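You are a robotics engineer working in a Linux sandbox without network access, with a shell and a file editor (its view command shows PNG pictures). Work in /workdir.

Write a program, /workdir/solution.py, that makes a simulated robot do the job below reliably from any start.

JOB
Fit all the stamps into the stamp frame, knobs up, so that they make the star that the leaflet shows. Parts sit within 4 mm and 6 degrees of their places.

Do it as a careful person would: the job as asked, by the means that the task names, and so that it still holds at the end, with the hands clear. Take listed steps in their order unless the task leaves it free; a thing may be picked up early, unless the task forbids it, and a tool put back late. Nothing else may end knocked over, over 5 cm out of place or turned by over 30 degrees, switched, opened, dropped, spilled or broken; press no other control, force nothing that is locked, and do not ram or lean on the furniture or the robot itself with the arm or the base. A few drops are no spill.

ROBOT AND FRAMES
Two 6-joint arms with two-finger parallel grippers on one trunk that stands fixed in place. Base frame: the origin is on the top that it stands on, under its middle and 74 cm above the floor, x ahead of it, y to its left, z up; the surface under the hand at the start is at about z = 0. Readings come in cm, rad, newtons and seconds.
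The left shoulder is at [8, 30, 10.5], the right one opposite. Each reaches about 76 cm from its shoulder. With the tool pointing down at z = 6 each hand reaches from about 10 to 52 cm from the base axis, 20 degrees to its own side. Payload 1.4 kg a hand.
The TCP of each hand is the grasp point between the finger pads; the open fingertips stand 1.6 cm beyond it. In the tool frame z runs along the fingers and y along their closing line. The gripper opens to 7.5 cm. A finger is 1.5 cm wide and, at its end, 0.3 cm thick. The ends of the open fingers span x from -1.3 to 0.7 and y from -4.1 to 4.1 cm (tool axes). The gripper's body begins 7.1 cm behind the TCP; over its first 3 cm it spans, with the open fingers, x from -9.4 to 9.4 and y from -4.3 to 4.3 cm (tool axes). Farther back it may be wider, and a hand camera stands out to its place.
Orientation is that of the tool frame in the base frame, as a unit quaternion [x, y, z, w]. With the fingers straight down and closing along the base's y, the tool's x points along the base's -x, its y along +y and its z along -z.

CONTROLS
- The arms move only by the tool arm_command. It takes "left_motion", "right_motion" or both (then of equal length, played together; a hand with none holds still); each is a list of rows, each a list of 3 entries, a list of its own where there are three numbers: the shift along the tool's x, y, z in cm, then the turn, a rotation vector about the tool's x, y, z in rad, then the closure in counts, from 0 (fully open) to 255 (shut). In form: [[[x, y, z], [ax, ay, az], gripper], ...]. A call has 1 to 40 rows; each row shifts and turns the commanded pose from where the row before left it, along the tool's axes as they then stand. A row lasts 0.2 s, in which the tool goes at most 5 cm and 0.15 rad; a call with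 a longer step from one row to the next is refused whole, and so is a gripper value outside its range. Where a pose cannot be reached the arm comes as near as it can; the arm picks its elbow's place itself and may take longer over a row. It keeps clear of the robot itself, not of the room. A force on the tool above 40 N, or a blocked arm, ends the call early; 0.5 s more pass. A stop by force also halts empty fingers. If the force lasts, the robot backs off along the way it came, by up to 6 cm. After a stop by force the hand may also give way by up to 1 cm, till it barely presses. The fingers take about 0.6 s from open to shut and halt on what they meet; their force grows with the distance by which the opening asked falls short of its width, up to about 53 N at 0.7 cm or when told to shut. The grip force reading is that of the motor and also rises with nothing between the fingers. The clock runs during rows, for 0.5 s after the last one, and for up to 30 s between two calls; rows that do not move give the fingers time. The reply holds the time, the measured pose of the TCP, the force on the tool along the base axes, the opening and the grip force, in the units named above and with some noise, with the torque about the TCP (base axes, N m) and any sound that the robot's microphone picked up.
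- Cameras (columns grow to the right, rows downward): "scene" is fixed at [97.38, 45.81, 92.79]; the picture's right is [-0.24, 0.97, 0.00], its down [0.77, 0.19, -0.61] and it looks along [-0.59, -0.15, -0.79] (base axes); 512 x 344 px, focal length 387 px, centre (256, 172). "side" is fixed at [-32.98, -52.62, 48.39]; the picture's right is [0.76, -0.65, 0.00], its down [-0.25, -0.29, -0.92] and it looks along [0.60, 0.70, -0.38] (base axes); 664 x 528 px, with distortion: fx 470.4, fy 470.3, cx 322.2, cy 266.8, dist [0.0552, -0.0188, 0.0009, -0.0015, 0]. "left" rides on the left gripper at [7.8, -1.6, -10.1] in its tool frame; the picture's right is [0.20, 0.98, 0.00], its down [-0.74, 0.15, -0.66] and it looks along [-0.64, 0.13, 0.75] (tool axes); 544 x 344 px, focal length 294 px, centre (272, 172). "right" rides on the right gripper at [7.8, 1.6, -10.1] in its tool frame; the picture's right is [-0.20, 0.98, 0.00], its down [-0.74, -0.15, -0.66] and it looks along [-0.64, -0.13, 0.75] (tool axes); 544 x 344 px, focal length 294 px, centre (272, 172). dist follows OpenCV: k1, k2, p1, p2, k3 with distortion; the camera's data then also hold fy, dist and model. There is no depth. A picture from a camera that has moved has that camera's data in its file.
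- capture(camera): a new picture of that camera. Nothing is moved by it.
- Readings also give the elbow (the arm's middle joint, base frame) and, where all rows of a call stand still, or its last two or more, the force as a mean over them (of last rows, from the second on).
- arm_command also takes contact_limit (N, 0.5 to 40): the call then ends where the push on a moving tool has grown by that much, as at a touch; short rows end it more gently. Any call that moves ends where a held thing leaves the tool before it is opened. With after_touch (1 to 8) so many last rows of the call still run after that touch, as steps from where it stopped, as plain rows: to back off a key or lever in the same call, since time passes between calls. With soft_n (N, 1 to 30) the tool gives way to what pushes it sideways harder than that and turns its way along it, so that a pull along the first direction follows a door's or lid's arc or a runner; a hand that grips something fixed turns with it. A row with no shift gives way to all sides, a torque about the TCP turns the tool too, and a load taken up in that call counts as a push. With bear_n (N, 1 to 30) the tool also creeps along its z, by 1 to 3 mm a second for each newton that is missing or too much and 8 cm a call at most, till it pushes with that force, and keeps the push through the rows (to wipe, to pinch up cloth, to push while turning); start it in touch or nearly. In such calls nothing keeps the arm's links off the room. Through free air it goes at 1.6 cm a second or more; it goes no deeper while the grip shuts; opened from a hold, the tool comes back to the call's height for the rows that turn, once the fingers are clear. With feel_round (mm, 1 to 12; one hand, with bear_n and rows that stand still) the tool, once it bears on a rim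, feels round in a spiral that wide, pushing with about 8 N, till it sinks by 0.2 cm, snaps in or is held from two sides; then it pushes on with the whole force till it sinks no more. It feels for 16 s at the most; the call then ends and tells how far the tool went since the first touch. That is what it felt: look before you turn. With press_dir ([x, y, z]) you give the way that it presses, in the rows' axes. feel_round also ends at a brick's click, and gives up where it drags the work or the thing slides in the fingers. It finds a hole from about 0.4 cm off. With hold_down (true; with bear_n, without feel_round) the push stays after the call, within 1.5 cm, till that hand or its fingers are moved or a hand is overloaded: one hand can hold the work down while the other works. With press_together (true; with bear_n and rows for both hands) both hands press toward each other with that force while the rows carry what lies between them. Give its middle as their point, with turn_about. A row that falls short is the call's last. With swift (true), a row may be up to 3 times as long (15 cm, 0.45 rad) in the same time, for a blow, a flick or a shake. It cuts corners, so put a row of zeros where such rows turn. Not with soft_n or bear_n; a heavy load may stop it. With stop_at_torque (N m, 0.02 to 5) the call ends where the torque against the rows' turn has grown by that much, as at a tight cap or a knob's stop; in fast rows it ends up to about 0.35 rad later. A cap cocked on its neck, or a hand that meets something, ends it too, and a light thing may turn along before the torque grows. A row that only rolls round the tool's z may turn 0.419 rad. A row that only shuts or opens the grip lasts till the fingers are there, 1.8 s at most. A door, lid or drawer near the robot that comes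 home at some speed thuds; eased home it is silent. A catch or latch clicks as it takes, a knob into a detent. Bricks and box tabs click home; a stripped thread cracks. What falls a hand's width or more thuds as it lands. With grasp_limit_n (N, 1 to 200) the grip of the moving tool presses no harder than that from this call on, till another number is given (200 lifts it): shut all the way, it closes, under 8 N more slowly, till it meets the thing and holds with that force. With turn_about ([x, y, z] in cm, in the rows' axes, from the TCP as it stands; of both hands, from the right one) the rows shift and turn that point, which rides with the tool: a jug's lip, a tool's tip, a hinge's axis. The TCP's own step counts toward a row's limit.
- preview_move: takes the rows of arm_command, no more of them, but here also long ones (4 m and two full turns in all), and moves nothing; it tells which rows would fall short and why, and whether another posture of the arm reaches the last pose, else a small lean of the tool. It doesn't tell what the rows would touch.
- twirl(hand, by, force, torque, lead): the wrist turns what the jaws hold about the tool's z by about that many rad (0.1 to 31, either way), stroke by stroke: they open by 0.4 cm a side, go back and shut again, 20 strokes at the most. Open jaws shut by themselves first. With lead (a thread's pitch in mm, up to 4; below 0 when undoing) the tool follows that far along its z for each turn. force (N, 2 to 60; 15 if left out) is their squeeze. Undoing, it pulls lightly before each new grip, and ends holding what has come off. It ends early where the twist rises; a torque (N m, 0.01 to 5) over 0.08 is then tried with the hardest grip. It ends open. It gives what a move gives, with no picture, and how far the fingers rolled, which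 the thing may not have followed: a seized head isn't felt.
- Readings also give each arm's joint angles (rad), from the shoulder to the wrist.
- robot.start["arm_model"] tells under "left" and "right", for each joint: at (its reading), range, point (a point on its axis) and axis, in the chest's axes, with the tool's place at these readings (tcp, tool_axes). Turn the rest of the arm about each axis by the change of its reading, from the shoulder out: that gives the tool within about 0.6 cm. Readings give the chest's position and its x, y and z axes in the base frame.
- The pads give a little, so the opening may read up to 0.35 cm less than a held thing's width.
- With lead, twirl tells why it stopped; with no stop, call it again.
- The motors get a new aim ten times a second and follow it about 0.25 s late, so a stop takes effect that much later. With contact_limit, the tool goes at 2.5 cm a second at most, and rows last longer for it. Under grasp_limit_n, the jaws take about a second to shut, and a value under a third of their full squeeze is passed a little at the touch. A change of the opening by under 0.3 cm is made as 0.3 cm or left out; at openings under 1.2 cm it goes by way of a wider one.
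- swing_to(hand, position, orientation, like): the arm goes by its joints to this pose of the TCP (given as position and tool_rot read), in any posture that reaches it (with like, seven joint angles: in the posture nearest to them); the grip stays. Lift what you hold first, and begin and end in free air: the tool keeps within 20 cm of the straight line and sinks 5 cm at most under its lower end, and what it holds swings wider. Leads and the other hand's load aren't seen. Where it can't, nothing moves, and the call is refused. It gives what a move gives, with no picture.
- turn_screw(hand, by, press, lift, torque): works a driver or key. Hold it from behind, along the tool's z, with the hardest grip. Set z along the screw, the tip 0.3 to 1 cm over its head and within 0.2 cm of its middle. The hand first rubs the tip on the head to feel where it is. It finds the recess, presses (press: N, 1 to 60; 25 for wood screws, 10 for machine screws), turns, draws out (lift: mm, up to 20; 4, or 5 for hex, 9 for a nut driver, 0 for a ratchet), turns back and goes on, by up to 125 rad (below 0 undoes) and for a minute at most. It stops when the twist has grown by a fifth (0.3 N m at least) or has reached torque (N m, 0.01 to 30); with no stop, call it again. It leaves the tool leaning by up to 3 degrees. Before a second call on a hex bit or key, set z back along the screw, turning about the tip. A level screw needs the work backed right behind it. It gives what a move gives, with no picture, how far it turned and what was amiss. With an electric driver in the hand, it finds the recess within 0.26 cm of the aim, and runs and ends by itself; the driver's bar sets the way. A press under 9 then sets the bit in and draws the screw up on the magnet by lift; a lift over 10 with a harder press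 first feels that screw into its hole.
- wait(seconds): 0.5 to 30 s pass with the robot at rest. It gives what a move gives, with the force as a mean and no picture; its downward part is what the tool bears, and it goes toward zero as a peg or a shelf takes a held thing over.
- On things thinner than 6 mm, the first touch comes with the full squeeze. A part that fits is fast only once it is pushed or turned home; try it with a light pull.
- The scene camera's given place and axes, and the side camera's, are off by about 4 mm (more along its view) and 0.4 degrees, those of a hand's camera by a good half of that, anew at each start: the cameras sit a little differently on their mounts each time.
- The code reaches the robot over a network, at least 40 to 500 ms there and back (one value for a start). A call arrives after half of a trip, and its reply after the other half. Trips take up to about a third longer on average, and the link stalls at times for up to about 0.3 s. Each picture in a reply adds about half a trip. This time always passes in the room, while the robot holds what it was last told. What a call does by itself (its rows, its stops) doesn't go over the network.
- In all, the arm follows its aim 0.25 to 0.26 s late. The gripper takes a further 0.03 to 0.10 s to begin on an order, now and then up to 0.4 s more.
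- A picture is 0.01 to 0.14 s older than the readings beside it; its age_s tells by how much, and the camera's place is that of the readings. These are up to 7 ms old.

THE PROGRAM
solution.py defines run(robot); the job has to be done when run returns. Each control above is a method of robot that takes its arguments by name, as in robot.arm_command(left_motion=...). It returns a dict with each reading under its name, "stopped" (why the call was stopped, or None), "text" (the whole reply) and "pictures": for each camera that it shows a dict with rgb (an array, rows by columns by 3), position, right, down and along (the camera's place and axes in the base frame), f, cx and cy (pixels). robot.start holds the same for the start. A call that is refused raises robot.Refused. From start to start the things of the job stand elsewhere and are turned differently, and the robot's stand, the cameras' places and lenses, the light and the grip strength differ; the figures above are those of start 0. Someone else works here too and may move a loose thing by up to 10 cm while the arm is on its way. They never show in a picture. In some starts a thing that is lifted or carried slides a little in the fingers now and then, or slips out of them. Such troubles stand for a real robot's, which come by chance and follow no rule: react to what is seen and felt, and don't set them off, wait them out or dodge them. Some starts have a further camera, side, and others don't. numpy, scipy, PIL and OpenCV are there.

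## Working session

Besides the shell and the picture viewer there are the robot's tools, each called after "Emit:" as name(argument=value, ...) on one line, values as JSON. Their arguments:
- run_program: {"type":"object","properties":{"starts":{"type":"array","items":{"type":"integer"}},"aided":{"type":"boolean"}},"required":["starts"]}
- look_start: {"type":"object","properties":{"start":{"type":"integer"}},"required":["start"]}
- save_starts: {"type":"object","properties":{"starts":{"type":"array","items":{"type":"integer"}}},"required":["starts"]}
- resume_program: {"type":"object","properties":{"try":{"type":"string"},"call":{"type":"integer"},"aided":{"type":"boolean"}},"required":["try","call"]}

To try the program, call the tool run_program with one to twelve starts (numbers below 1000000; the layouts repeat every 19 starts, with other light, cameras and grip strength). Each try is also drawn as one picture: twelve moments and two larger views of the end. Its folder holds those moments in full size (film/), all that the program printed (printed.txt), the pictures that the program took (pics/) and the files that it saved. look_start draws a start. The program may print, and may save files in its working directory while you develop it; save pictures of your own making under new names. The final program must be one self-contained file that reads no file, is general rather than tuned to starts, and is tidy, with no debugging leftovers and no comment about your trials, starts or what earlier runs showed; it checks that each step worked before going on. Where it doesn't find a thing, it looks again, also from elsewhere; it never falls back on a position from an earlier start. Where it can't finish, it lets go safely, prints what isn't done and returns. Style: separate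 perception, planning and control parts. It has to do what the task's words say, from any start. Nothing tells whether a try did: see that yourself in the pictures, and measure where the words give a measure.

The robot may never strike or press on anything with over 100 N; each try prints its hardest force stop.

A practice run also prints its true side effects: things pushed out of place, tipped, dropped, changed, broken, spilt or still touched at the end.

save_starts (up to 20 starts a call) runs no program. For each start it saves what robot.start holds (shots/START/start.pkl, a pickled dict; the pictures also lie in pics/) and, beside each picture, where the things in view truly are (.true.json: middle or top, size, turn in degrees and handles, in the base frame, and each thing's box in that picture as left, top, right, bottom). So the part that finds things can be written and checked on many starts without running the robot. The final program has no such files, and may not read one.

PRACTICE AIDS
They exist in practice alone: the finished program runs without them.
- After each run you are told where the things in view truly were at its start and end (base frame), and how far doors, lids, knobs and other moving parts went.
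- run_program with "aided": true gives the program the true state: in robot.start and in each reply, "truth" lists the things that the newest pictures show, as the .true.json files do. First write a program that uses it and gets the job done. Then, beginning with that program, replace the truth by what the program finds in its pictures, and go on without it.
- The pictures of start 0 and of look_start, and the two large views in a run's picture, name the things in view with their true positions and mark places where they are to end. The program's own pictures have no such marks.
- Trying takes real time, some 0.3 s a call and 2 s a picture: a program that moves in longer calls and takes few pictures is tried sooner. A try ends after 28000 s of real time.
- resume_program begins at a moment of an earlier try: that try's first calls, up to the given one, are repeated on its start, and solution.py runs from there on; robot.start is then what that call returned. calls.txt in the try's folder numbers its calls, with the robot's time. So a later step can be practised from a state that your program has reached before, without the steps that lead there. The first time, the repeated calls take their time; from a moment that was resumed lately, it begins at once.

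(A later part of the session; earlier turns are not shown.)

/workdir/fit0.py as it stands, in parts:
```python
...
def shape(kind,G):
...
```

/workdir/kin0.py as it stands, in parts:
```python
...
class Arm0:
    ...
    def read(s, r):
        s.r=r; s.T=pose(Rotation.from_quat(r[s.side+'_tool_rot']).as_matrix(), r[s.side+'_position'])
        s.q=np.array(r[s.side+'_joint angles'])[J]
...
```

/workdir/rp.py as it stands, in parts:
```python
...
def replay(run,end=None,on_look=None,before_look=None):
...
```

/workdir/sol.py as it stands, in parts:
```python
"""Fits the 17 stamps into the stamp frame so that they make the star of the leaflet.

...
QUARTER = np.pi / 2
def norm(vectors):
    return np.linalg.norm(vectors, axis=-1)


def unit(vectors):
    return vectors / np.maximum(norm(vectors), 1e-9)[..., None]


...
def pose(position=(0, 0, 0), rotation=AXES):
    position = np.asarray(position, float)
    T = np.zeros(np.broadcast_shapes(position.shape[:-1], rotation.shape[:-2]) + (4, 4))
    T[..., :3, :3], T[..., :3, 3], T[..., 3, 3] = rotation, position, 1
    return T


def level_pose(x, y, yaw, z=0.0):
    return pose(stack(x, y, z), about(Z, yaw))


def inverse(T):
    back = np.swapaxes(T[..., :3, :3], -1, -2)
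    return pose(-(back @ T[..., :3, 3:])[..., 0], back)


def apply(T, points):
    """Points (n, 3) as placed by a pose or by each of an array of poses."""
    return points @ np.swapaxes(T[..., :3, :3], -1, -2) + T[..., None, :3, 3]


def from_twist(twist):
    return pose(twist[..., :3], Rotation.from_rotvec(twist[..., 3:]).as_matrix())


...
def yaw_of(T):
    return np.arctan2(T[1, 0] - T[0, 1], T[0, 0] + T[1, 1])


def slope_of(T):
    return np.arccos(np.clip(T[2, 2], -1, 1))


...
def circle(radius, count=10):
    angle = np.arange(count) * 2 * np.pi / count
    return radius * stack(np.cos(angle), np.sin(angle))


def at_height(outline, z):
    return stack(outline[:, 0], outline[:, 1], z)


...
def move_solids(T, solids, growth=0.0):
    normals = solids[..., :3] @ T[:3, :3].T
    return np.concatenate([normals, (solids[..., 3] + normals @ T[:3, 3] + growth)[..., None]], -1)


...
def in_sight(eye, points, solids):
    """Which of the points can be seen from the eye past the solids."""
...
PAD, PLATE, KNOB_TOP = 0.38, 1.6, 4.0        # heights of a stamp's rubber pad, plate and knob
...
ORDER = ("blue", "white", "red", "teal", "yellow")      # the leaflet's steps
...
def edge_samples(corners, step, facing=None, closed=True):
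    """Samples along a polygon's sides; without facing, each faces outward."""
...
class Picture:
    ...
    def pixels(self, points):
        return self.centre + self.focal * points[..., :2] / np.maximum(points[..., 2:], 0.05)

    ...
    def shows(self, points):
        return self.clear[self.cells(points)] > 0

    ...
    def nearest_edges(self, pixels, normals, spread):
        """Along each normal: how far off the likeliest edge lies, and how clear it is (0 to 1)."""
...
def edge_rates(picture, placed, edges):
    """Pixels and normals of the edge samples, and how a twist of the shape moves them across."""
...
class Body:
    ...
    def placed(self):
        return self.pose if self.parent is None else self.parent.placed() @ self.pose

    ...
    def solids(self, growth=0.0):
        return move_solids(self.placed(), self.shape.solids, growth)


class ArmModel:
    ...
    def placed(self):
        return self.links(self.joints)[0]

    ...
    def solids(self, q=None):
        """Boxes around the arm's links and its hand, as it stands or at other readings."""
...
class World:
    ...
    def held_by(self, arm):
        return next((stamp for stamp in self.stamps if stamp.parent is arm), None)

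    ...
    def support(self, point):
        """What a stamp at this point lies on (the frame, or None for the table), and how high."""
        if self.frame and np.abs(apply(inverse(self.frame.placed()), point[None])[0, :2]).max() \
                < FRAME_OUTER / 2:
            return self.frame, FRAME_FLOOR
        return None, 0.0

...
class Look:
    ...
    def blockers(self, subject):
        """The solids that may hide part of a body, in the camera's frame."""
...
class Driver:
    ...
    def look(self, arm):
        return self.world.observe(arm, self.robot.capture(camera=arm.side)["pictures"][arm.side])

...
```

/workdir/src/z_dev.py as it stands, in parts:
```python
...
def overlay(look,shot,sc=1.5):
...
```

View /workdir/v/a.png

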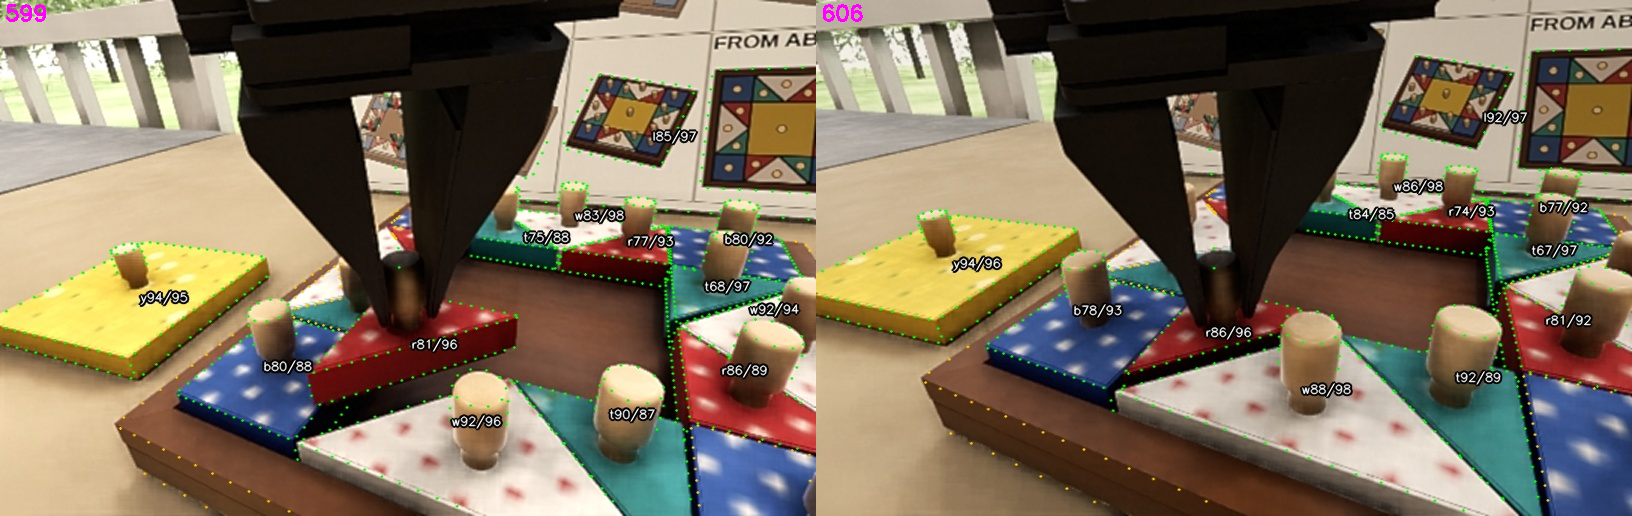

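```bash
cd /workdir && cat > ev.py <<'E'
# errors of held and seated stamps relative to the frame, against the truth of an aided log
import sys; from rp import *
for a in sys.argv[2:]:
    if '=' in a: exec(a,sol.__dict__)
CEN={'white':(0,.827,2),'red':(0,-1.157,2),'teal':(0,-1.157,2),'blue':(0,0,2),'yellow':(0,0,2)}
rows=[];seat=[];offs=[]
def on(i,w,look,r):
    tr=r.get('truth',[]); 
    if not w.frame: return
    F=[t for t in tr if t['name']=='stamp frame']
    if F: on.F=F[0]
    if not hasattr(on,'F'): return
    F=on.F; Pf=w.frame.placed(); k=np.round((yaw_of(Pf)-np.radians(F['yaw']))/QUARTER)
    Tf=level_pose(*F['centre'][:2],np.radians(F['yaw'])+k*QUARTER)
    h=w.held_by(look.arm)
    for s in w.stamps:
        if not(s is h and s.placed()[2,3]<4.3 and w.support(s.placed()[:3,3])[0] or s.parent is w.frame and not s.missed and s in look.fits): continue
        P=Tf@inverse(Pf)@s.placed(); c=apply(P,np.array([CEN[s.shape.name]]))[0]
        t=min((t for t in tr if 'stamp' in t['name'] and t['name']!='stamp frame'),key=lambda t:norm(t['centre']-c),default=None)
        if t is None or norm(t['centre']-c)>1.3: continue
        d=c-t['centre']; ray=unit((c-look.arm.camera.placed()[:3,3])*[1,1,0])
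        if s is h: rows.append((i,s.shape.name,d@ray,d@np.cross(Z,ray),d[2],np.degrees(slope_of(P)),t['tilt'],w.frame in look.fits))
        else: seat.append((i,d@ray,d@np.cross(Z,ray),d[2]))
    offs.append((i,*(Pf[:3,3]-Tf[:3,3]),np.degrees(yaw_of(inverse(Tf)@Pf))))
run,end=sys.argv[1].split(':'); w=replay(run,int(end),on)
if 'v' in sys.argv:
    for r in rows: print(r[0],r[1],np.array(r[2:7]),r[7])
for names in (('blue',),('white',),('red','teal'),('yellow',)):
    a=np.array([r[2:] for r in rows if r[1] in names],float)
    if len(a): print(names,len(a),'along,aside,z mean',a[:,:3].mean(0),'sd',a[:,:3].std(0),'tilt est/true',a[:,3:5].mean(0),'true max',a[:,4].max(),'frame fitted',a[:,5].mean().round(2))
s=np.array(seat); print('seated',len(s),s[:,1:].mean(0),s[:,1:].std(0)); o=np.array(offs); print('frame',o[:,1:].mean(0),o[:,1:].std(0),np.abs(o[:,1:]).max(0))
E
export OMP_NUM_THREADS=1; time (timeout 570 python ev.py 007_start10:740 v > e1.txt 2>&1 & timeout 570 python ev.py 007_start3:276 > e2.txt 2>&1; wait); tail -n 62 e1.txt | awk 'NR%2==0 || NR>56'; cat e2.txt
```

```text
208 white [-0.03  0.01  0.08  0.16  0.  ] True
213 white [-0.11 -0.04  0.11  0.17  0.  ] True
235 white [-0.07 -0.   -0.01  0.53  0.  ] False
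242 white [ 0.01 -0.04  0.03  0.17  1.  ] False
265 white [-0.09  0.01  0.14  0.58  0.  ] True
271 white [-0.14  0.05  0.18  0.46  1.  ] True
295 white [-0.05  0.06  0.06  0.28  0.  ] True
299 white [-0.07  0.03  0.08  0.17  0.  ] True
322 red [-0.13 -0.02 -0.09  0.42  3.  ] False
329 red [-0.1   0.04  0.02  0.85  2.  ] False
350 red [-0.15  0.04  0.03  1.93  4.  ] False
357 red [-0.23 -0.04  0.07  0.56  1.  ] True
393 red [-0.09 -0.    0.12  0.23  2.  ] False
403 red [-0.09  0.08  0.03  0.23  2.  ] False
423 red [-0.13 -0.02 -0.    0.66  3.  ] True
433 red [-0.22 -0.02  0.06  0.24  1.  ] True
452 teal [-0.04  0.01  0.02  0.96  0.  ] False
460 teal [ 0.02 -0.03 -0.02  0.45  1.  ] False
479 teal [-0.13  0.07  0.06  0.12  1.  ] False
486 teal [-0.1   0.04  0.1   0.36  1.  ] False
504 teal [-0.04  0.03  0.06  1.25  1.  ] False
509 teal [-0.18  0.02  0.13  0.18  1.  ] True
601 red [-0.2  -0.07  0.2   0.43  2.  ] False
611 red [-0.23 -0.12  0.23  1.34  3.  ] False
623 red [-0.22 -0.07  0.18  0.09  2.  ] True
630 red [-0.29 -0.13  0.25  0.65  3.  ] False
679 red [-0.11 -0.04  0.13  0.4   3.  ] True
686 red [-0.12 -0.02  0.2   0.34  1.  ] True
689 red [-0.23 -0.06  0.21  0.23  1.  ] True
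('blue',) 16 along,aside,z mean [-0.06  0.01  0.01] sd [0.03 0.04 0.03] tilt est/true [0.26 0.31] true max 1.0 frame fitted 1.0
('white',) 17 along,aside,z mean [-0.08  0.01  0.09] sd [0.05 0.03 0.05] tilt est/true [0.25 0.35] true max 1.0 frame fitted 0.76
('red', 'teal') 40 along,aside,z mean [-0.15 -0.02  0.09] sd [0.08 0.06 0.09] tilt est/true [0.57 1.75] true max 4.0 frame fitted 0.35
seated 979 [-0.03  0.01  0.  ] [0.04 0.04 0.01]
frame [-0.28 -0.53  0.   -0.51] [0.03 0.05 0.   0.09] [0.44 0.76 0.01 0.83]
('blue',) 17 along,aside,z mean [ 0.02 -0.02 -0.01] sd [0.06 0.09 0.08] tilt est/true [0.29 2.12] true max 5.0 frame fitted 1.0
('white',) 16 along,aside,z mean [-0.06  0.02  0.06] sd [0.08 0.03 0.05] tilt est/true [0.28 0.62] true max 1.0 frame fitted 0.56
seated 80 [-0.02  0.01  0.  ] [0.06 0.04 0.01]
frame [-0.59 -0.3  -0.    0.7 ] [0.09 0.15 0.   0.13] [0.72 0.49 0.01 0.97]
real	1m1.682s
user	1m26.418s
sys	0m3.490s
```

```bash
cd /workdir && export OMP_NUM_THREADS=1; cat > zm.py <<'E'
# zoomed overlays of the held stamp
import sys; from rp import *
run=sys.argv[1]; want=[int(a) for a in sys.argv[2:]]; ims=[]
def on(i,w,look,r):
    if i in want:
        shot=r['pictures'][look.arm.side]; h=w.held_by(look.arm); sc=4
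        s=dict(shot); s['rgb']=(255*(shot['rgb']/255)**.6).astype(np.uint8)
        im=overlay(look,s,sc); P=inverse(look.arm.camera.placed())@h.placed(); uv=(look.picture.size-look.picture.pixels(apply(P,np.array([[0,0,1.6]])))[0])*sc
        u,v=uv.astype(int); ims.append(cv2.copyMakeBorder(im,400,400,400,400,0)[v+400-280:v+400+280,u+400-400:u+400+400])
        t=min((t for t in r['truth'] if 'stamp' in t['name']),key=lambda t:norm(t['centre']-h.placed()[:3,3]-2*Z))
        f=look.fits.get(h); C=np.linalg.inv(f.information+1e-6*np.eye(6))
        print(i,h.shape.name,t['tilt'],np.degrees(slope_of(h.placed())).round(1),'sd/px',np.sqrt(np.diag(C))*[1,1,1,57,57,57],'seen',round(f.seen,2))
replay(run,max(want)+1,on)
while len(ims)%2: ims.append(ims[0]*0)
cv2.imwrite('v/a.png',np.vstack([np.hstack(ims[k:k+2]) for k in range(0,len(ims),2)]))
E
timeout 300 python ev.py 007_start3:180 v | head -18; timeout 300 python zm.py 007_start10 322 350 421 621
```

```text
55 blue [ 0.11 -0.06 -0.1   0.43  0.  ] True
57 blue [ 0.05 -0.06 -0.07  0.07  0.  ] True
59 blue [ 0.03 -0.06 -0.09  0.19  1.  ] True
64 blue [ 0.12 -0.03 -0.16  0.36  0.  ] True
69 blue [ 0.12 -0.05 -0.12  0.17  0.  ] True
85 blue [ 0.03 -0.14 -0.03  0.18  1.  ] True
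88 blue [ 0.09 -0.08 -0.05  0.25  1.  ] True
90 blue [ 0.09 -0.01 -0.02  0.08  1.  ] True
93 blue [ 0.04 -0.03 -0.01  0.24  1.  ] True
110 blue [-0.1   0.17 -0.04  0.33  5.  ] True
112 blue [-0.03  0.13  0.1   0.26  5.  ] True
117 blue [-0.01  0.15  0.01  0.35  5.  ] True
122 blue [-0.05  0.11  0.06  0.63  5.  ] True
158 blue [-0.03 -0.11 -0.02  0.09  2.  ] True
160 blue [ 0.02 -0.05  0.09  0.72  2.  ] True
164 blue [-0.02 -0.06  0.09  0.25  3.  ] True
169 blue [-0.05 -0.14  0.12  0.4   4.  ] True
('blue',) 17 along,aside,z mean [ 0.02 -0.02 -0.01] sd [0.06 0.09 0.08] tilt est/true [0.29 2.12] true max 5.0 frame fitted 1.0
322 red 3 0.4 sd/px [0.05 0.06 0.06 0.66 0.68 0.43] seen 0.74
350 red 4 1.9 sd/px [0.09 0.04 0.07 1.24 1.12 1.19] seen 0.59
421 red 2 0.3 sd/px [0.09 0.03 0.07 1.13 0.97 0.85] seen 0.58
621 red 2 1.3 sd/px [0.05 0.08 0.07 0.88 1.25 1.41] seen 0.71
```

View /workdir/v/a.png

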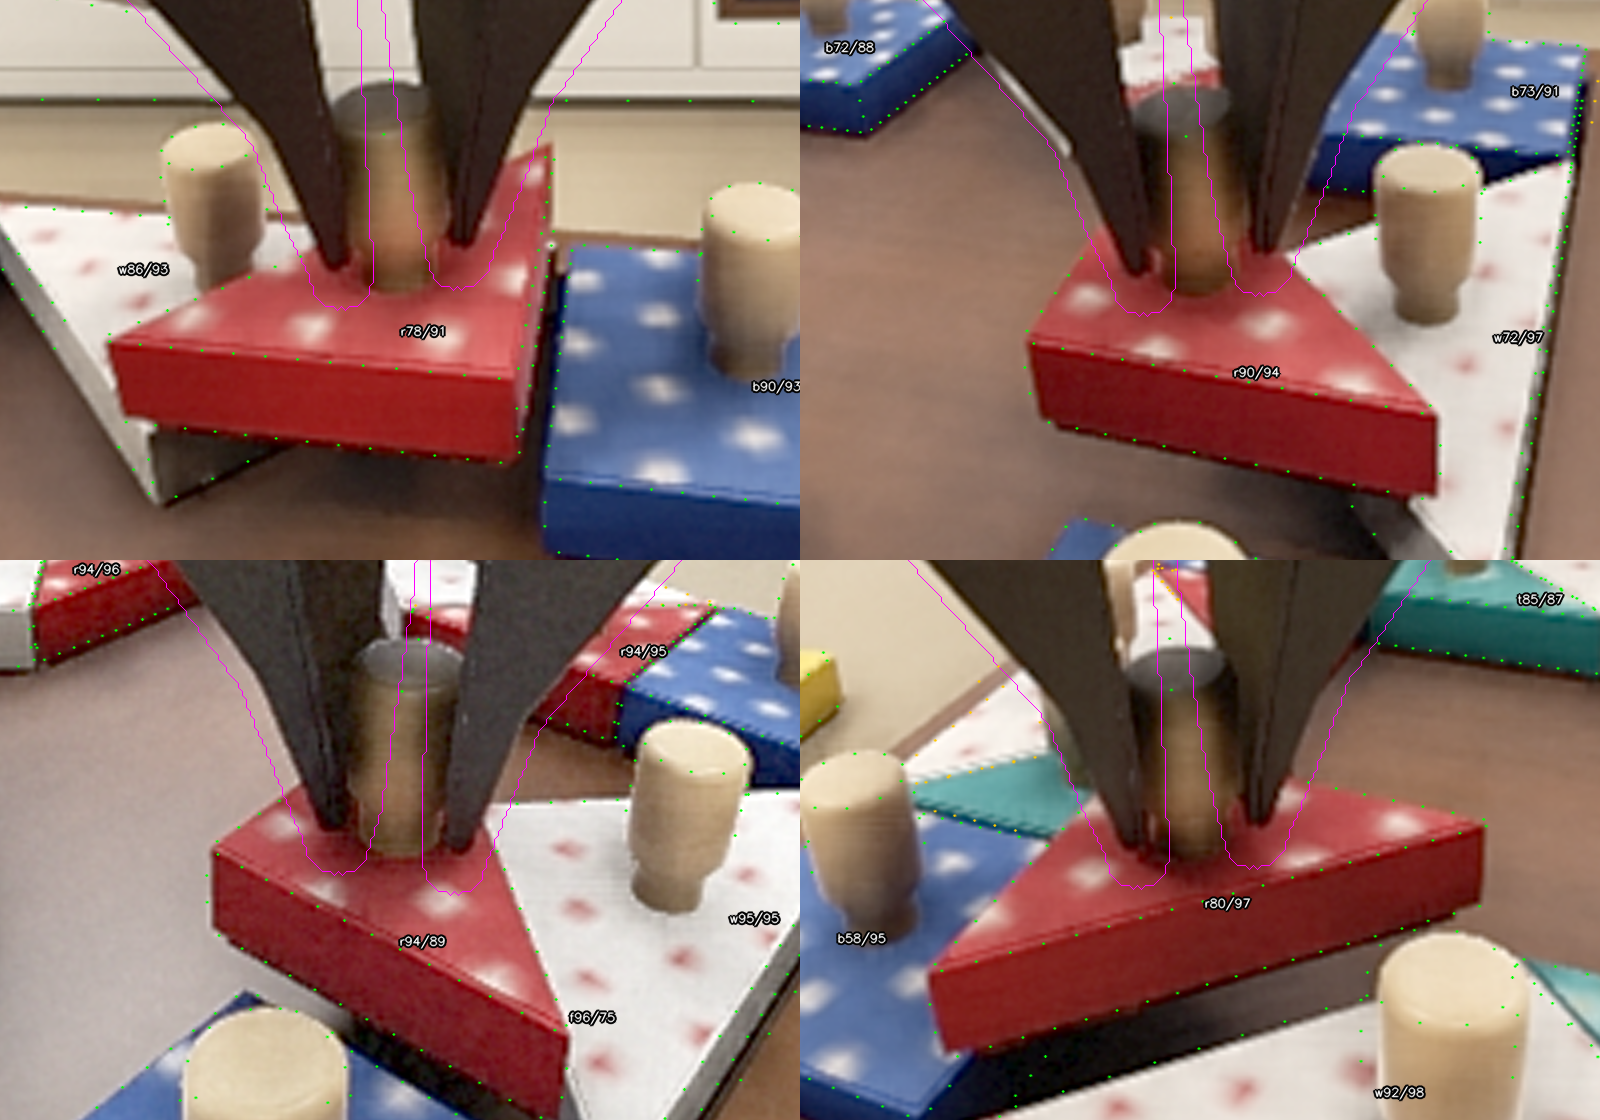

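```bash
cd /workdir && export OMP_NUM_THREADS=1; cat > cal.py <<'E'
# residuals by edge kind for resting stamps, with a level, on-the-floor pose refitted per picture
import sys; from rp import *
import collections
R=collections.defaultdict(list)
def groups(shape,eye):
    o=shape.outline; size=norm(o).max(); G={}
    top=edge_samples(at_height(o,PLATE),size/10); near=((eye-top[:,0])*top[:,2]).sum(1)>0
    G['top near']=top[near]; G['top far']=top[~near]
    bot=edge_samples(at_height(o,PAD),size/10); G['bottom']=bot[((eye-bot[:,0])*bot[:,2]).sum(1)>0]
    up=np.array([(np.r_[c,z],Z,unit(np.r_[c,0])) for c in o for z in (.7,1,1.3)]); v=unit((eye-up[:,0])*[1,1,0]); G['upright']=up[np.abs((v*up[:,2]).sum(1))<.6]
    k=edge_samples(at_height(circle(.7,24),KNOB_TOP),1); c=(unit((eye-k[:,0])*[1,1,0])*k[:,2]).sum(1); G['knob near']=k[c>.6]; G['knob far']=k[c<-.6]; G['knob topside']=k[np.abs(c)<.3]
    k=edge_samples(at_height(circle(.5,24),PLATE),1); c=(unit((eye-k[:,0])*[1,1,0])*k[:,2]).sum(1); G['neck']=k[c>.6]
    a=unit(np.cross(eye,Z))
    for z in (1.9,2.6,3.0,3.4,3.8): G[f'side{z}']=np.array([(s*a*(.73 if z>2.2 else .5)+z*Z,Z,s*a) for s in (1,-1)])
    return G
def on(i,w,look,r):
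    pic=look.picture
    for s,f in look.fits.items():
        if not s.shape.is_stamp or s.parent is look.arm or s.sightings<4 or f.matched<.75 or s.parent is not None and len([b for b in w.stamps if b.parent is w.frame])>1: continue
        P=inverse(look.arm.camera.placed())@s.placed(); eye=inverse(P)[:3,3]; d=norm(eye)
        if d>32 or norm(eye[:2])<.5*eye[2]: continue
        bl=np.vstack([look.blockers(s),move_solids(P,s.shape.solids[:1],-.09)])
        for g,e in groups(s.shape,eye).items():
            if not len(e): continue
            p=apply(P,e[:,0]); e=e[pic.shows(p)&in_sight(np.zeros(3),p,bl if 'top ' not in g else np.vstack([bl,move_solids(P,s.shape.solids[1:])]))]
            if not len(e): continue
            px,n,rates=edge_rates(pic,P,e); off,cl=pic.nearest_edges(px,n,2.5)
            out=(rates[:,:3]*e[:,2]).sum(1) if g!='bottom' else -rates[:,2]
            for o,c,k in zip(off*np.sign(out),cl,out):
                if c>.5 and abs(o)<4: R[g,s.shape.name,d<20].append(o)
for a in sys.argv[1:]:
    run,end=a.split(':'); replay(run,int(end),on)
for g in dict.fromkeys(k[0] for k in R):
    print(f'{g:13}',' | '.join(' '.join(f'{np.median(R[g,c,near]):5.2f}' if len(R[g,c,near])>8 else '  -  ' for c in ORDER) for near in (True,False)),' sd',np.round(np.std(sum((R[g,c,True] for c in ORDER),[])),2))
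E
(timeout 570 python cal.py 007_start10:540 > c1.txt 2>&1 & timeout 570 python cal.py 007_start3:276 004_start5:60 004_start6:60 004_start12:60 > c2.txt 2>&1; wait); echo "blue white red teal yellow; near | far"; cat c1.txt c2.txt
```

```text
blue white red teal yellow; near | far
top near      -0.18 -0.08 -0.26 -0.22   -   | -0.11  0.04 -0.14 -0.19  0.09  sd 0.79
top far        0.09  0.05  0.01  0.04  0.18 |  0.01  0.23  0.03  0.11  0.11  sd 0.32
bottom        -0.10  0.05 -0.02  0.13   -   |  0.00  0.07  0.15  0.77 -0.01  sd 0.42
upright       -0.72   -   -1.04 -1.35   -   | -0.39 -0.48 -0.60 -0.62 -0.44  sd 0.46
knob near      0.47 -0.44  0.22  0.43   -   |  0.01  0.08 -0.08 -0.01  0.04  sd 0.71
knob far      -0.42 -0.76 -0.83 -0.57   -   | -0.41 -0.22 -0.16 -0.08 -0.18  sd 0.46
knob topside   0.01 -0.39 -0.91 -0.54   -   | -0.05 -0.58 -0.63 -0.62 -0.43  sd 0.72
side2.6       -0.43   -   -0.47 -0.53   -   | -0.26 -1.37 -0.37 -0.81 -1.16  sd 0.75
side3.0       -0.27   -   -0.39 -1.12   -   | -0.17 -1.09 -0.82 -0.79 -1.04  sd 0.75
side3.4       -0.17   -   -0.87 -0.98   -   | -0.21 -0.92 -0.61 -0.69 -0.82  sd 0.59
side3.8       -0.43   -   -1.14 -0.61   -   | -0.33 -0.57 -0.66 -0.54 -0.64  sd 0.64
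neck          -1.25 -1.11 -1.34 -1.33   -   | -0.85 -1.00 -1.06 -1.12 -1.03  sd 0.29
side1.9        1.03   -    0.53  0.09   -   |  1.00 -0.47  0.01 -0.41 -0.32  sd 0.91
top near      -0.43 -0.06   -   -0.72   -   | -0.15  0.18 -0.14 -0.09  0.04  sd 0.71
top far       -0.07  0.15   -    0.34   -   | -0.08  0.17 -0.02  0.05  0.08  sd 0.3
bottom        -0.01 -0.06   -     -     -   |  0.05  0.15  0.06  0.11 -0.19  sd 0.55
upright       -0.99 -0.58   -     -     -   | -0.85 -0.49 -0.62 -0.76 -0.62  sd 0.57
knob near     -0.50 -1.44   -     -     -   | -0.26 -0.14 -0.45 -0.26 -0.23  sd 1.4
knob far      -0.34 -0.72   -     -     -   | -0.29 -0.15 -0.16 -0.30 -0.28  sd 0.39
knob topside  -0.16 -0.60   -     -     -   | -0.06 -0.61 -0.43 -0.46 -0.20  sd 0.86
neck          -1.25 -1.28   -     -     -   | -1.12 -1.03 -0.97 -1.07 -1.15  sd 0.31
side1.9         -     -     -     -     -   |  0.28 -0.70 -0.10 -0.26 -0.82  sd 1.02
side2.6         -     -     -     -     -   | -0.55 -1.34 -0.56 -0.57 -1.36  sd 0.82
side3.0         -     -     -     -     -   | -0.24 -1.07 -0.75 -0.55 -1.32  sd 0.67
side3.4         -     -     -     -     -   | -0.33 -0.86 -0.60 -0.59 -1.07  sd 0.58
side3.8         -     -     -     -     -   | -0.52 -0.54 -0.65 -0.58 -0.56  sd 0.41
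```

```bash
cd /workdir && export OMP_NUM_THREADS=1; cat > lift.py <<'E'
import sys; from rp import *
CEN={'white':(0,.827,2),'red':(0,-1.157,2),'teal':(0,-1.157,2),'blue':(0,0,2),'yellow':(0,0,2)}
last={}
def before(i,w,side,r):
    h=w.held_by(w.arms[side]); last['pre']=h and h.pose.copy()
def on(i,w,look,r):
    h=w.held_by(look.arm)
    if h and last.get('h') is not h:
        P=h.placed(); c=apply(P,np.array([CEN[h.shape.name]]))[0]
        t=min((t for t in r['truth'] if 'stamp' in t['name']),key=lambda t:norm(t['centre']-c))
        pre=look.arm.placed()@last['pre']; k=np.array([[0,0,3.05]]); c0=apply(pre,np.array([CEN[h.shape.name]]))[0]
        print(i,h.shape.name,'grip tilt %2.0f'%np.degrees(np.arccos(-h.pose[2,2])),'true tilt',t['tilt'],'prior %.1f est %.1f'%(np.degrees(slope_of(pre)),np.degrees(slope_of(P))),'dz prior %.2f est %.2f'%(c0[2]-t['centre'][2],c[2]-t['centre'][2]),'knob',apply(last['pre'],k)[0],apply(h.pose,k)[0],'rot',np.degrees(Rotation.from_matrix(h.pose[:3,:3]@last['pre'][:3,:3].T).as_rotvec()).round(1))
    last['h']=h
for a in sys.argv[2:]: exec(a,sol.__dict__)
run,end=sys.argv[1].split(':'); replay(run,int(end),on,before)
E
(timeout 570 python lift.py 007_start10:740 > c1.txt 2>&1 & timeout 570 python lift.py 007_start3:276 > c2.txt 2>&1; wait); cat c1.txt c2.txt
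```

```text
49 blue grip tilt 10 true tilt 1 prior 0.8 est 0.7 dz prior -0.00 est 0.02 knob [-0.14  0.11  0.65] [-0.2  -0.06  0.64] rot [0.4 0.1 0.3]
86 blue grip tilt 20 true tilt 0 prior 0.2 est 0.3 dz prior 0.03 est 0.03 knob [-0.09 -0.01  0.61] [ 0.   -0.04  0.57] rot [-0.2  0.1 -0.4]
115 blue grip tilt 10 true tilt 1 prior 0.8 est 1.4 dz prior 0.05 est 0.05 knob [-0.18  0.01  0.66] [-0.25  0.03  0.67] rot [ 0.3  0.6 -0.1]
132 blue grip tilt 10 true tilt 1 prior 0.3 est 0.6 dz prior -0.03 est -0.04 knob [-0.05  0.08  0.73] [-0.11 -0.07  0.75] rot [-0.3  0.3 -0.2]
159 blue grip tilt 10 true tilt 1 prior 0.6 est 2.0 dz prior -0.05 est 0.04 knob [-0.05 -0.02  0.74] [-0.06  0.09  0.66] rot [ 1.6 -0.7  0.2]
178 blue grip tilt 10 true tilt 1 prior 0.8 est 1.3 dz prior 0.02 est -0.01 knob [-0.09  0.    0.46] [-0.12 -0.03  0.5 ] rot [0.6 0.1 0. ]
198 white grip tilt 10 true tilt 0 prior 0.5 est 0.5 dz prior -0.00 est -0.00 knob [-0.09 -0.09  0.66] [-0.09 -0.05  0.66] rot [ 0.  -0.  -0.1]
229 white grip tilt 10 true tilt 1 prior 0.7 est 0.5 dz prior 0.04 est 0.00 knob [-0.18 -0.01  0.46] [-0.2  -0.05  0.5 ] rot [ 0.  -0.2 -0.3]
257 white grip tilt 10 true tilt 0 prior 0.4 est 0.6 dz prior -0.05 est -0.01 knob [-0.14 -0.03  0.49] [-0.2  -0.04  0.46] rot [ 0.3  0.  -0. ]
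287 white grip tilt  1 true tilt 1 prior 0.8 est 0.6 dz prior 0.07 est 0.14 knob [-0.14 -0.07  0.41] [-0.14 -0.05  0.35] rot [-0.2  0.4 -0. ]
314 red grip tilt 23 true tilt 0 prior 0.4 est 2.9 dz prior 0.01 est -0.04 knob [-0.03  0.05  0.68] [ 0.01 -0.02  0.68] rot [-1.6  2.9  0.4]
344 red grip tilt 23 true tilt 1 prior 0.1 est 3.6 dz prior -0.01 est -0.01 knob [-0.11  0.01  0.81] [-0.1  -0.04  0.77] rot [-0.2  3.5  1.3]
369 red grip tilt 10 true tilt 1 prior 0.4 est 2.8 dz prior 0.05 est 0.10 knob [-0.05 -0.09  0.52] [0.03 0.1  0.49] rot [ 2.7 -0.2  0.7]
386 red grip tilt 10 true tilt 0 prior 0.4 est 1.7 dz prior 0.04 est 0.02 knob [-0.07 -0.1   0.72] [ 0.01 -0.1   0.74] rot [-2.   0.3 -0.4]
416 red grip tilt 23 true tilt 1 prior 1.0 est 4.0 dz prior 0.04 est 0.01 knob [-0.33 -0.03  0.46] [-0.26  0.02  0.46] rot [0.6 2.9 1.3]
445 teal grip tilt 10 true tilt 0 prior 0.3 est 0.6 dz prior -0.03 est -0.14 knob [-0.12  0.08  0.48] [-0.09 -0.03  0.58] rot [0.  0.4 0.2]
471 teal grip tilt 21 true tilt 1 prior 0.9 est 0.5 dz prior 0.03 est 0.03 knob [0.03 0.01 0.66] [0.07 0.04 0.63] rot [-0.4  0.9  0.2]
497 teal grip tilt 21 true tilt 1 prior 1.0 est 0.8 dz prior -0.09 est -0.12 knob [-0.17 -0.14  0.66] [-0.29 -0.03  0.71] rot [ 0.3  1.6 -1.3]
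521 teal grip tilt 48 true tilt 0 prior 0.9 est 1.7 dz prior 5.18 est 5.14 knob [-0.25  0.    0.8 ] [0.   0.11 0.59] rot [-0.   0.6 -0.8]
542 teal grip tilt 24 true tilt 0 prior 0.4 est 4.5 dz prior 5.45 est 5.65 knob [-0.1  -0.12  0.74] [-0.05 -0.11  0.61] rot [-2.1  4.1 -1.3]
594 red grip tilt 22 true tilt 0 prior 0.2 est 1.9 dz prior 0.02 est 0.11 knob [-0.15  0.15  0.58] [-0.14 -0.06  0.51] rot [-1.   1.5 -0.7]
647 teal grip tilt 12 true tilt 0 prior 0.3 est 2.7 dz prior 5.53 est 5.61 knob [-0.2  -0.08  0.53] [-0.39 -0.09  0.52] rot [-1.2  1.8  2.3]
674 red grip tilt 12 true tilt 0 prior 0.4 est 2.2 dz prior 0.00 est 0.11 knob [-0.01  0.02  0.67] [-0.06 -0.07  0.6 ] rot [-0.4  1.7 -0.1]
702 yellow grip tilt 10 true tilt 0 prior 0.7 est 0.9 dz prior 5.44 est 5.48 knob [-0.26 -0.11  0.67] [-0.34 -0.05  0.64] rot [ 0.   0.2 -0. ]
50 blue grip tilt  9 true tilt 1 prior 0.9 est 0.5 dz prior -0.09 est -0.07 knob [-0.28 -0.04  0.39] [-0.35  0.08  0.38] rot [ 0.5 -0.6 -0. ]
80 blue grip tilt 21 true tilt 1 prior 0.9 est 1.9 dz prior -0.05 est -0.00 knob [-0.05 -0.04  0.76] [-0.08  0.    0.72] rot [-0.9  0.8 -0.2]
105 blue grip tilt 25 true tilt 1 prior 1.7 est 5.4 dz prior -0.01 est -0.08 knob [-0.29  0.05  0.27] [0.04 0.07 0.47] rot [-1.1 -4.3  1.5]
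134 blue grip tilt 28 true tilt 0 prior 0.3 est 2.8 dz prior 0.06 est 0.05 knob [-0.23  0.02  0.51] [-0.29  0.1   0.56] rot [ 2.7 -0.3 -0.5]
153 blue grip tilt 12 true tilt 1 prior 1.1 est 3.3 dz prior -0.02 est -0.10 knob [-0.17  0.01  0.31] [-0.33 -0.03  0.42] rot [-2.3  1.3  0.2]
181 white grip tilt 10 true tilt 0 prior 0.1 est 0.3 dz prior -0.06 est -0.10 knob [-0.22  0.08  0.28] [-0.25  0.04  0.32] rot [ 0.4 -0.1  0.4]
211 white grip tilt 10 true tilt 0 prior 0.2 est 0.3 dz prior 0.07 est 0.10 knob [-0.27 -0.08  0.6 ] [-0.26 -0.    0.57] rot [-0.   0.1  0.1]
240 white grip tilt 21 true tilt 0 prior 0.7 est 0.3 dz prior 0.24 est 0.08 knob [ 0.05 -0.07  0.67] [0.13 0.03 0.82] rot [-0.  1.  0.]
```

```bash
cd /workdir && export OMP_NUM_THREADS=1; cat > cal2.py <<'E'
import sys; from rp import *
src=open('cal.py').read(); exec(src[src.index('def groups'):src.index('def on(')])
last={}; ims=[]
def before(i,w,side,r):
    h=w.held_by(w.arms[side]); last['pre']=h and h.pose.copy()
def on(i,w,look,r):
    h=w.held_by(look.arm); pic=look.picture
    if h and last.get('h') is not h and h.shape.name in('red','teal','blue'):
        P=inverse(look.arm.camera.pose)@last['pre']; eye=inverse(P)[:3,3]
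        bl=move_solids(P,h.shape.solids,-.09)
        G={g:e[in_sight(np.zeros(3),apply(P,e[:,0]),bl[:1] if 'top ' not in g else bl)&(pic.shows(apply(P,e[:,0]))|(g in('neck','knob far','knob near')))] for g,e in groups(h.shape,eye).items() if len(e) and 'side' not in g}
        E=np.vstack([G[g] for g in ('top far','bottom')]); v=unit(eye); B=np.zeros((6,3)); B[:3,0]=unit(np.cross(v,Z)); B[:3,1]=np.cross(v,B[:3,0]); B[5,2]=1
        for sp in (5,4,3,2,2):
            px,n,rates=edge_rates(pic,P,E); off,cl=pic.nearest_edges(px,n,sp); W=cl/(1+(off/sp)**2); A=rates@B
            P=P@from_twist(B@np.linalg.solve(A.T@(A*W[:,None])+np.eye(3)*10,A.T@(W*off)))
        s=''
        for g,e in G.items():
            if not len(e): s+=f' {g} -'; continue
            px,n,rates=edge_rates(pic,P,e); off,cl=pic.nearest_edges(px,n,2.5)
            out=(rates[:,:3]*e[:,2]).sum(1) if g!='bottom' else -rates[:,2]
            s+=f' | {g} {np.median(off*np.sign(out)):5.2f}~{np.std(off*np.sign(out)):.1f}'
        print(i,h.shape.name[:3],s)
        if i in (314,344,105,369):
            sc=5; im=cv2.resize((255*(r['pictures'][look.arm.side]['rgb'][...,::-1]/255)**.6).astype(np.uint8),None,fx=sc,fy=sc,interpolation=cv2.INTER_CUBIC)
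            for g,e in G.items():
                if len(e):
                    px,n,_=edge_rates(pic,P,e); off,cl=pic.nearest_edges(px,n,2.5)
                    for p,q in zip(px,px+n*off[:,None]): cv2.circle(im,tuple(((p+.5)*sc).astype(int)),2,(0,255,0),-1); cv2.circle(im,tuple(((q+.5)*sc).astype(int)),1,(0,255,255),-1)
            u,v=((pic.pixels(apply(P,np.array([[0,0,1.6]])))[0])*sc).astype(int); ims.append(cv2.copyMakeBorder(im,500,500,500,500,0)[v+500-310:v+500+290,u+500-420:u+500+420][::-1,::-1])
    last['h']=h
replay('007_start3',160,on,before); replay('007_start10',550,on,before)
cv2.imwrite('v/a.png',np.vstack([np.hstack(ims[k:k+2]) for k in range(0,len(ims),2)]))
E
timeout 500 python cal2.py
```

```text
50 blu  | top near  0.19~1.2 | top far -0.18~0.3 | bottom -0.07~0.1 | upright -0.82~0.3 | knob near -2.05~1.9 | knob far -1.55~1.0 | neck  0.61~1.3
80 blu  | top near -0.83~1.1 | top far -0.33~0.7 | bottom -0.03~0.4 | upright -0.71~1.4 | knob near -3.16~0.3 | knob far  0.84~1.1 | neck -1.34~0.2
105 blu  | top near  2.06~1.9 | top far -0.28~0.3 | bottom -0.14~0.1 | upright -0.75~0.1 | knob near  0.33~1.7 | knob far -0.61~0.1 | neck  0.13~0.6
134 blu  | top near  0.17~2.5 | top far  0.01~1.0 | bottom -0.03~0.6 | upright -4.32~0.1 | knob near -3.04~1.1 | knob far -0.15~0.3 | neck -1.60~1.2
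153 blu  | top near  0.14~1.5 | top far -0.75~0.4 | bottom -0.35~0.2 | upright -1.76~0.0 | knob near -1.24~1.1 | knob far -1.38~0.6 | neck -1.13~0.4
49 blu  | top near -0.14~1.0 | top far -0.08~0.3 | bottom -0.09~0.1 | upright -0.56~0.2 | knob near  0.94~0.4 | knob far -1.10~0.2 | neck -0.93~0.1
86 blu  | top near -0.99~1.5 | top far  0.07~0.5 | bottom  0.13~0.3 | upright -0.63~0.9 | knob near -1.87~1.3 | knob far -0.01~0.5 | neck -1.84~0.3
115 blu  | top near -0.70~0.2 | top far -0.09~0.2 | bottom  0.06~0.2 | upright -0.87~0.1 | knob near -0.77~1.3 | knob far -0.64~0.2 | neck -1.44~0.1
132 blu  | top near -0.46~0.8 | top far -0.24~0.3 | bottom -0.01~0.1 | upright -1.25~0.0 | knob near  0.85~0.5 | knob far -1.01~0.2 | neck -1.44~0.1
159 blu  | top near -0.37~1.3 | top far -0.01~0.3 | bottom -0.03~0.1 | upright -1.10~0.0 | knob near -0.57~1.5 | knob far -1.02~0.4 | neck -1.32~0.2
178 blu  | top near -0.16~1.0 | top far -0.24~0.3 | bottom -0.12~0.2 | upright -1.27~0.0 | knob near  0.18~0.9 | knob far -0.75~0.6 | neck -1.41~0.2
314 red  | top near -1.18~1.1 | top far  0.47~0.4 | bottom  0.18~0.4 | upright -2.55~0.0 | knob near -2.21~1.3 | knob far  0.20~0.8 | neck -2.50~2.0
344 red  | top near -1.59~1.4 | top far  0.47~0.1 | bottom  0.45~0.7 | upright -1.19~0.2 | knob near -1.25~1.5 | knob far  0.53~0.3 | neck -2.79~1.1
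369 red  | top near  0.18~1.5 | top far  0.06~0.1 | bottom  0.07~0.2 | upright -1.47~0.0 | knob near  0.60~0.2 | knob far -0.32~0.4 | neck -1.66~0.2
386 red  | top near  0.04~1.0 | top far -0.01~0.2 | bottom  0.07~0.2 | upright -1.56~0.0 | knob near  0.44~0.3 | knob far -0.45~0.4 | neck -1.86~0.3
416 red  | top near -1.32~0.9 | top far  0.30~0.2 | bottom  0.32~0.5 | upright -1.01~0.1 | knob near -1.48~0.9 | knob far  0.41~0.3 | neck -2.55~0.2
445 tea  | top near -0.25~0.6 | top far -0.22~0.5 | bottom -0.12~0.1 | upright -0.81~0.0 | knob near -2.88~1.5 | knob far -1.12~0.8 | neck -1.60~0.5
471 tea  | top near -0.42~0.7 | top far  0.23~0.2 | bottom  0.12~0.3 | upright -2.65~0.0 | knob near -1.50~0.4 | knob far -0.72~0.9 | neck -1.91~0.4
497 tea  | top near -0.95~0.3 | top far  0.01~0.1 | bottom  0.03~0.3 | upright -1.16~0.0 | knob near -0.99~2.1 | knob far -0.50~0.3 | neck -1.58~0.2
521 tea  | top near -0.91~0.4 | top far  0.49~0.5 | bottom  0.43~0.3 | upright -1.64~0.0 | knob near -0.50~0.3 | knob far -0.64~0.4 | neck  1.27~0.9
542 tea  | top near -2.33~0.6 | top far  0.90~0.2 | bottom  0.74~0.7 | upright -1.56~0.2 | knob near -0.20~0.7 | knob far  0.21~0.3 | neck -2.56~1.0
```

View /workdir/v/a.png

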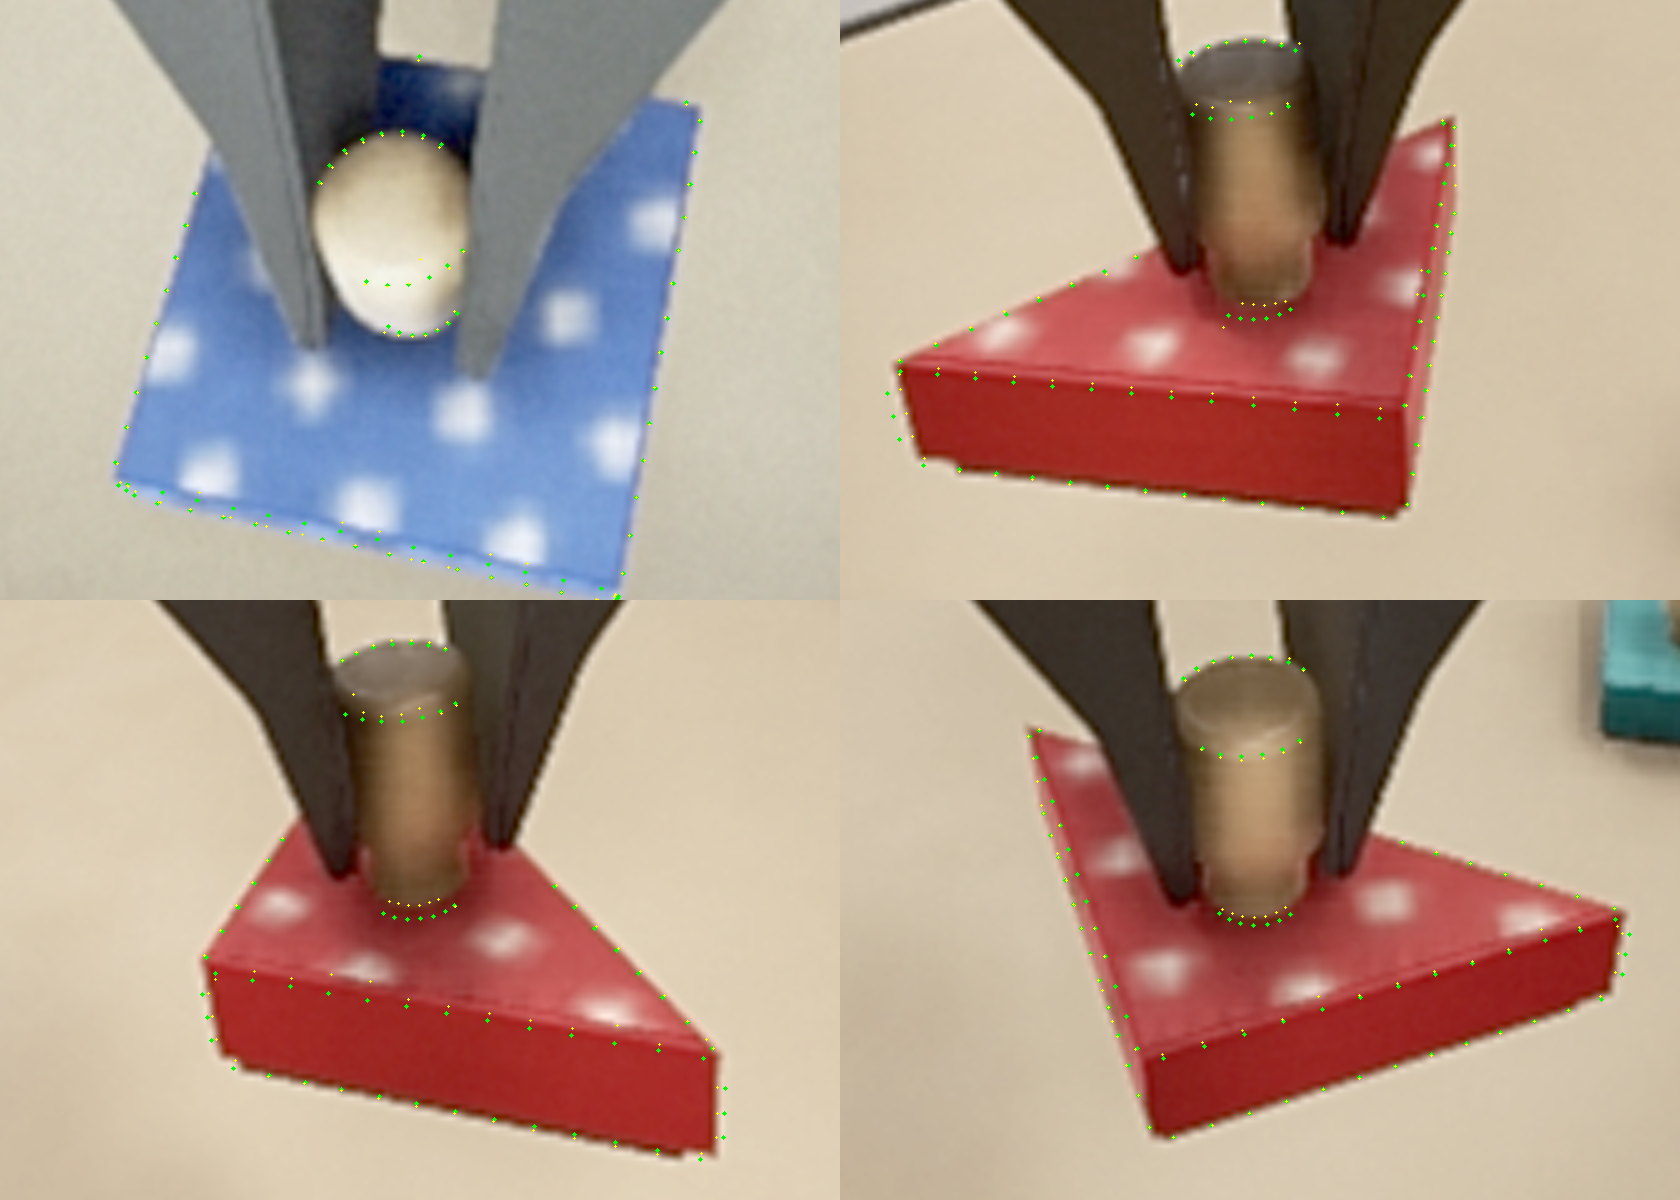

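```bash
cd /workdir && export OMP_NUM_THREADS=1; cat > slip.py <<'E'
import sys; from rp import *
CEN={'white':(0,.827,2),'red':(0,-1.157,2),'teal':(0,-1.157,2),'blue':(0,0,2),'yellow':(0,0,2)}
last={}
def before(i,w,side,r):
    h=w.held_by(w.arms[side])
    if h and last.get('h') is not h: last['pre']=h.pose.copy(); last['y']=None; print(); print(h.shape.name,end=' ')
    last['h']=h
def on(i,w,look,r):
    h=w.held_by(look.arm)
    if h:
        P=look.arm.placed()@last['pre']; c=apply(P,np.array([CEN[h.shape.name]]))[0]
        t=min((t for t in r['truth'] if 'stamp' in t['name']),key=lambda t:norm(t['centre']-c))
        d=t['centre']-c; y=t['yaw']-np.degrees(yaw_of(P))
        if last['y'] is None: last['y']=y
        if norm(d)<2: print(f"{i}:{d[2]:.2f},{(y-last['y']+180)%360-180:.0f},{t['tilt']-np.degrees(slope_of(P)):.0f}",end=' ')
run,end=sys.argv[1].split(':'); replay(run,int(end),on,before)
E
(timeout 570 python slip.py 007_start10:340 > c1.txt 2>&1 & timeout 570 python slip.py 007_start3:340 > c2.txt 2>&1; wait); cat c1.txt c2.txt
```

```text
blue 49:0.00,0,0 51:0.03,0,0 54:0.08,0,-1 56:0.04,0,-1 60:0.08,-0,-1 65:0.07,-0,-1 
blue 86:-0.03,0,-0 88:-0.03,-0,-0 91:0.06,0,-0 93:-0.04,0,1 98:0.06,0,-0 101:0.05,-0,-0 
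blue 115:-0.05,0,0 117:0.03,-0,-0 120:0.05,-0,-1 
blue 132:0.03,0,1 134:0.06,0,-0 137:0.04,-1,-0 139:0.03,-0,-0 141:0.05,-0,0 144:0.03,-0,-1 147:0.05,-0,-0 
blue 159:0.05,0,0 161:0.03,-0,-0 165:0.12,-0,-0 
blue 178:-0.02,0,0 180:0.06,-0,0 183:0.03,-0,0 185:0.02,-0,0 187:0.02,-0,0 
white 198:0.00,0,-1 200:-0.01,0,0 206:-0.05,-0,-0 208:-0.02,1,-0 210:-0.06,1,0 213:-0.05,0,-0 217:-0.03,1,-0 
white 229:-0.04,0,0 231:-0.01,1,-0 235:0.04,-0,-0 237:0.05,1,0 242:0.04,0,1 245:-0.03,0,-0 
white 257:0.05,0,-0 259:0.01,-0,-0 265:-0.03,-0,-0 269:0.02,-0,0 271:-0.03,-0,-0 276:0.04,-1,-0 
white 287:-0.07,0,0 289:0.07,1,-0 295:0.03,0,-0 297:0.03,0,-1 299:0.03,0,-1 302:-0.00,0,-1 
red 314:-0.01,0,-0 316:-0.01,0,-0 322:0.06,1,-0 324:0.03,1,-0 329:-0.06,0,0 333:-0.02,1,0 
blue 50:0.09,0,0 52:0.12,0,-0 55:0.12,-0,-0 57:0.09,-0,-0 59:0.13,-1,0 64:0.19,-0,-0 69:0.16,-1,-0 
blue 80:0.05,0,0 82:0.02,1,0 85:0.12,0,-0 88:0.14,1,-0 90:0.09,1,0 93:0.07,1,0 
blue 105:0.01,0,-1 107:0.03,0,0 110:0.16,-1,0 112:0.07,-0,0 117:0.18,-0,-0 122:0.14,-1,-0 
blue 134:-0.06,0,-0 136:0.09,-0,-0 140:0.06,-1,0 
blue 153:0.02,0,-0 155:0.08,-3,-0 158:0.09,-2,-0 160:0.04,-2,-0 164:0.05,-3,0 169:0.03,-3,1 
white 181:0.06,0,-0 183:-0.00,0,-2 188:-0.03,0,0 190:-0.04,1,0 195:-0.04,0,-1 200:0.03,1,-0 
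white 211:-0.07,0,-0 213:-0.06,-1,-0 219:0.02,-1,0 221:0.02,-1,0 223:-0.03,-0,0 226:0.00,-1,0 228:0.01,-1,1 
white 240:-0.24,0,-1 242:-0.26,-1,1 248:-0.24,-0,0 250:-0.23,0,-1 255:-0.29,-0,0 260:-0.32,0,-1 262:-0.27,-1,-1 267:-0.30,-0,-0 272:-0.32,-0,-1 
white 285:0.15,0,-1 287:0.09,0,-0 291:0.04,0,-1 
white 304:0.06,0,1 306:0.02,-0,1 309:-0.02,-0,-1 
white 321:-0.04,0,0 323:0.01,-0,0 329:-0.01,1,-0 332:-0.02,1,-0 
```

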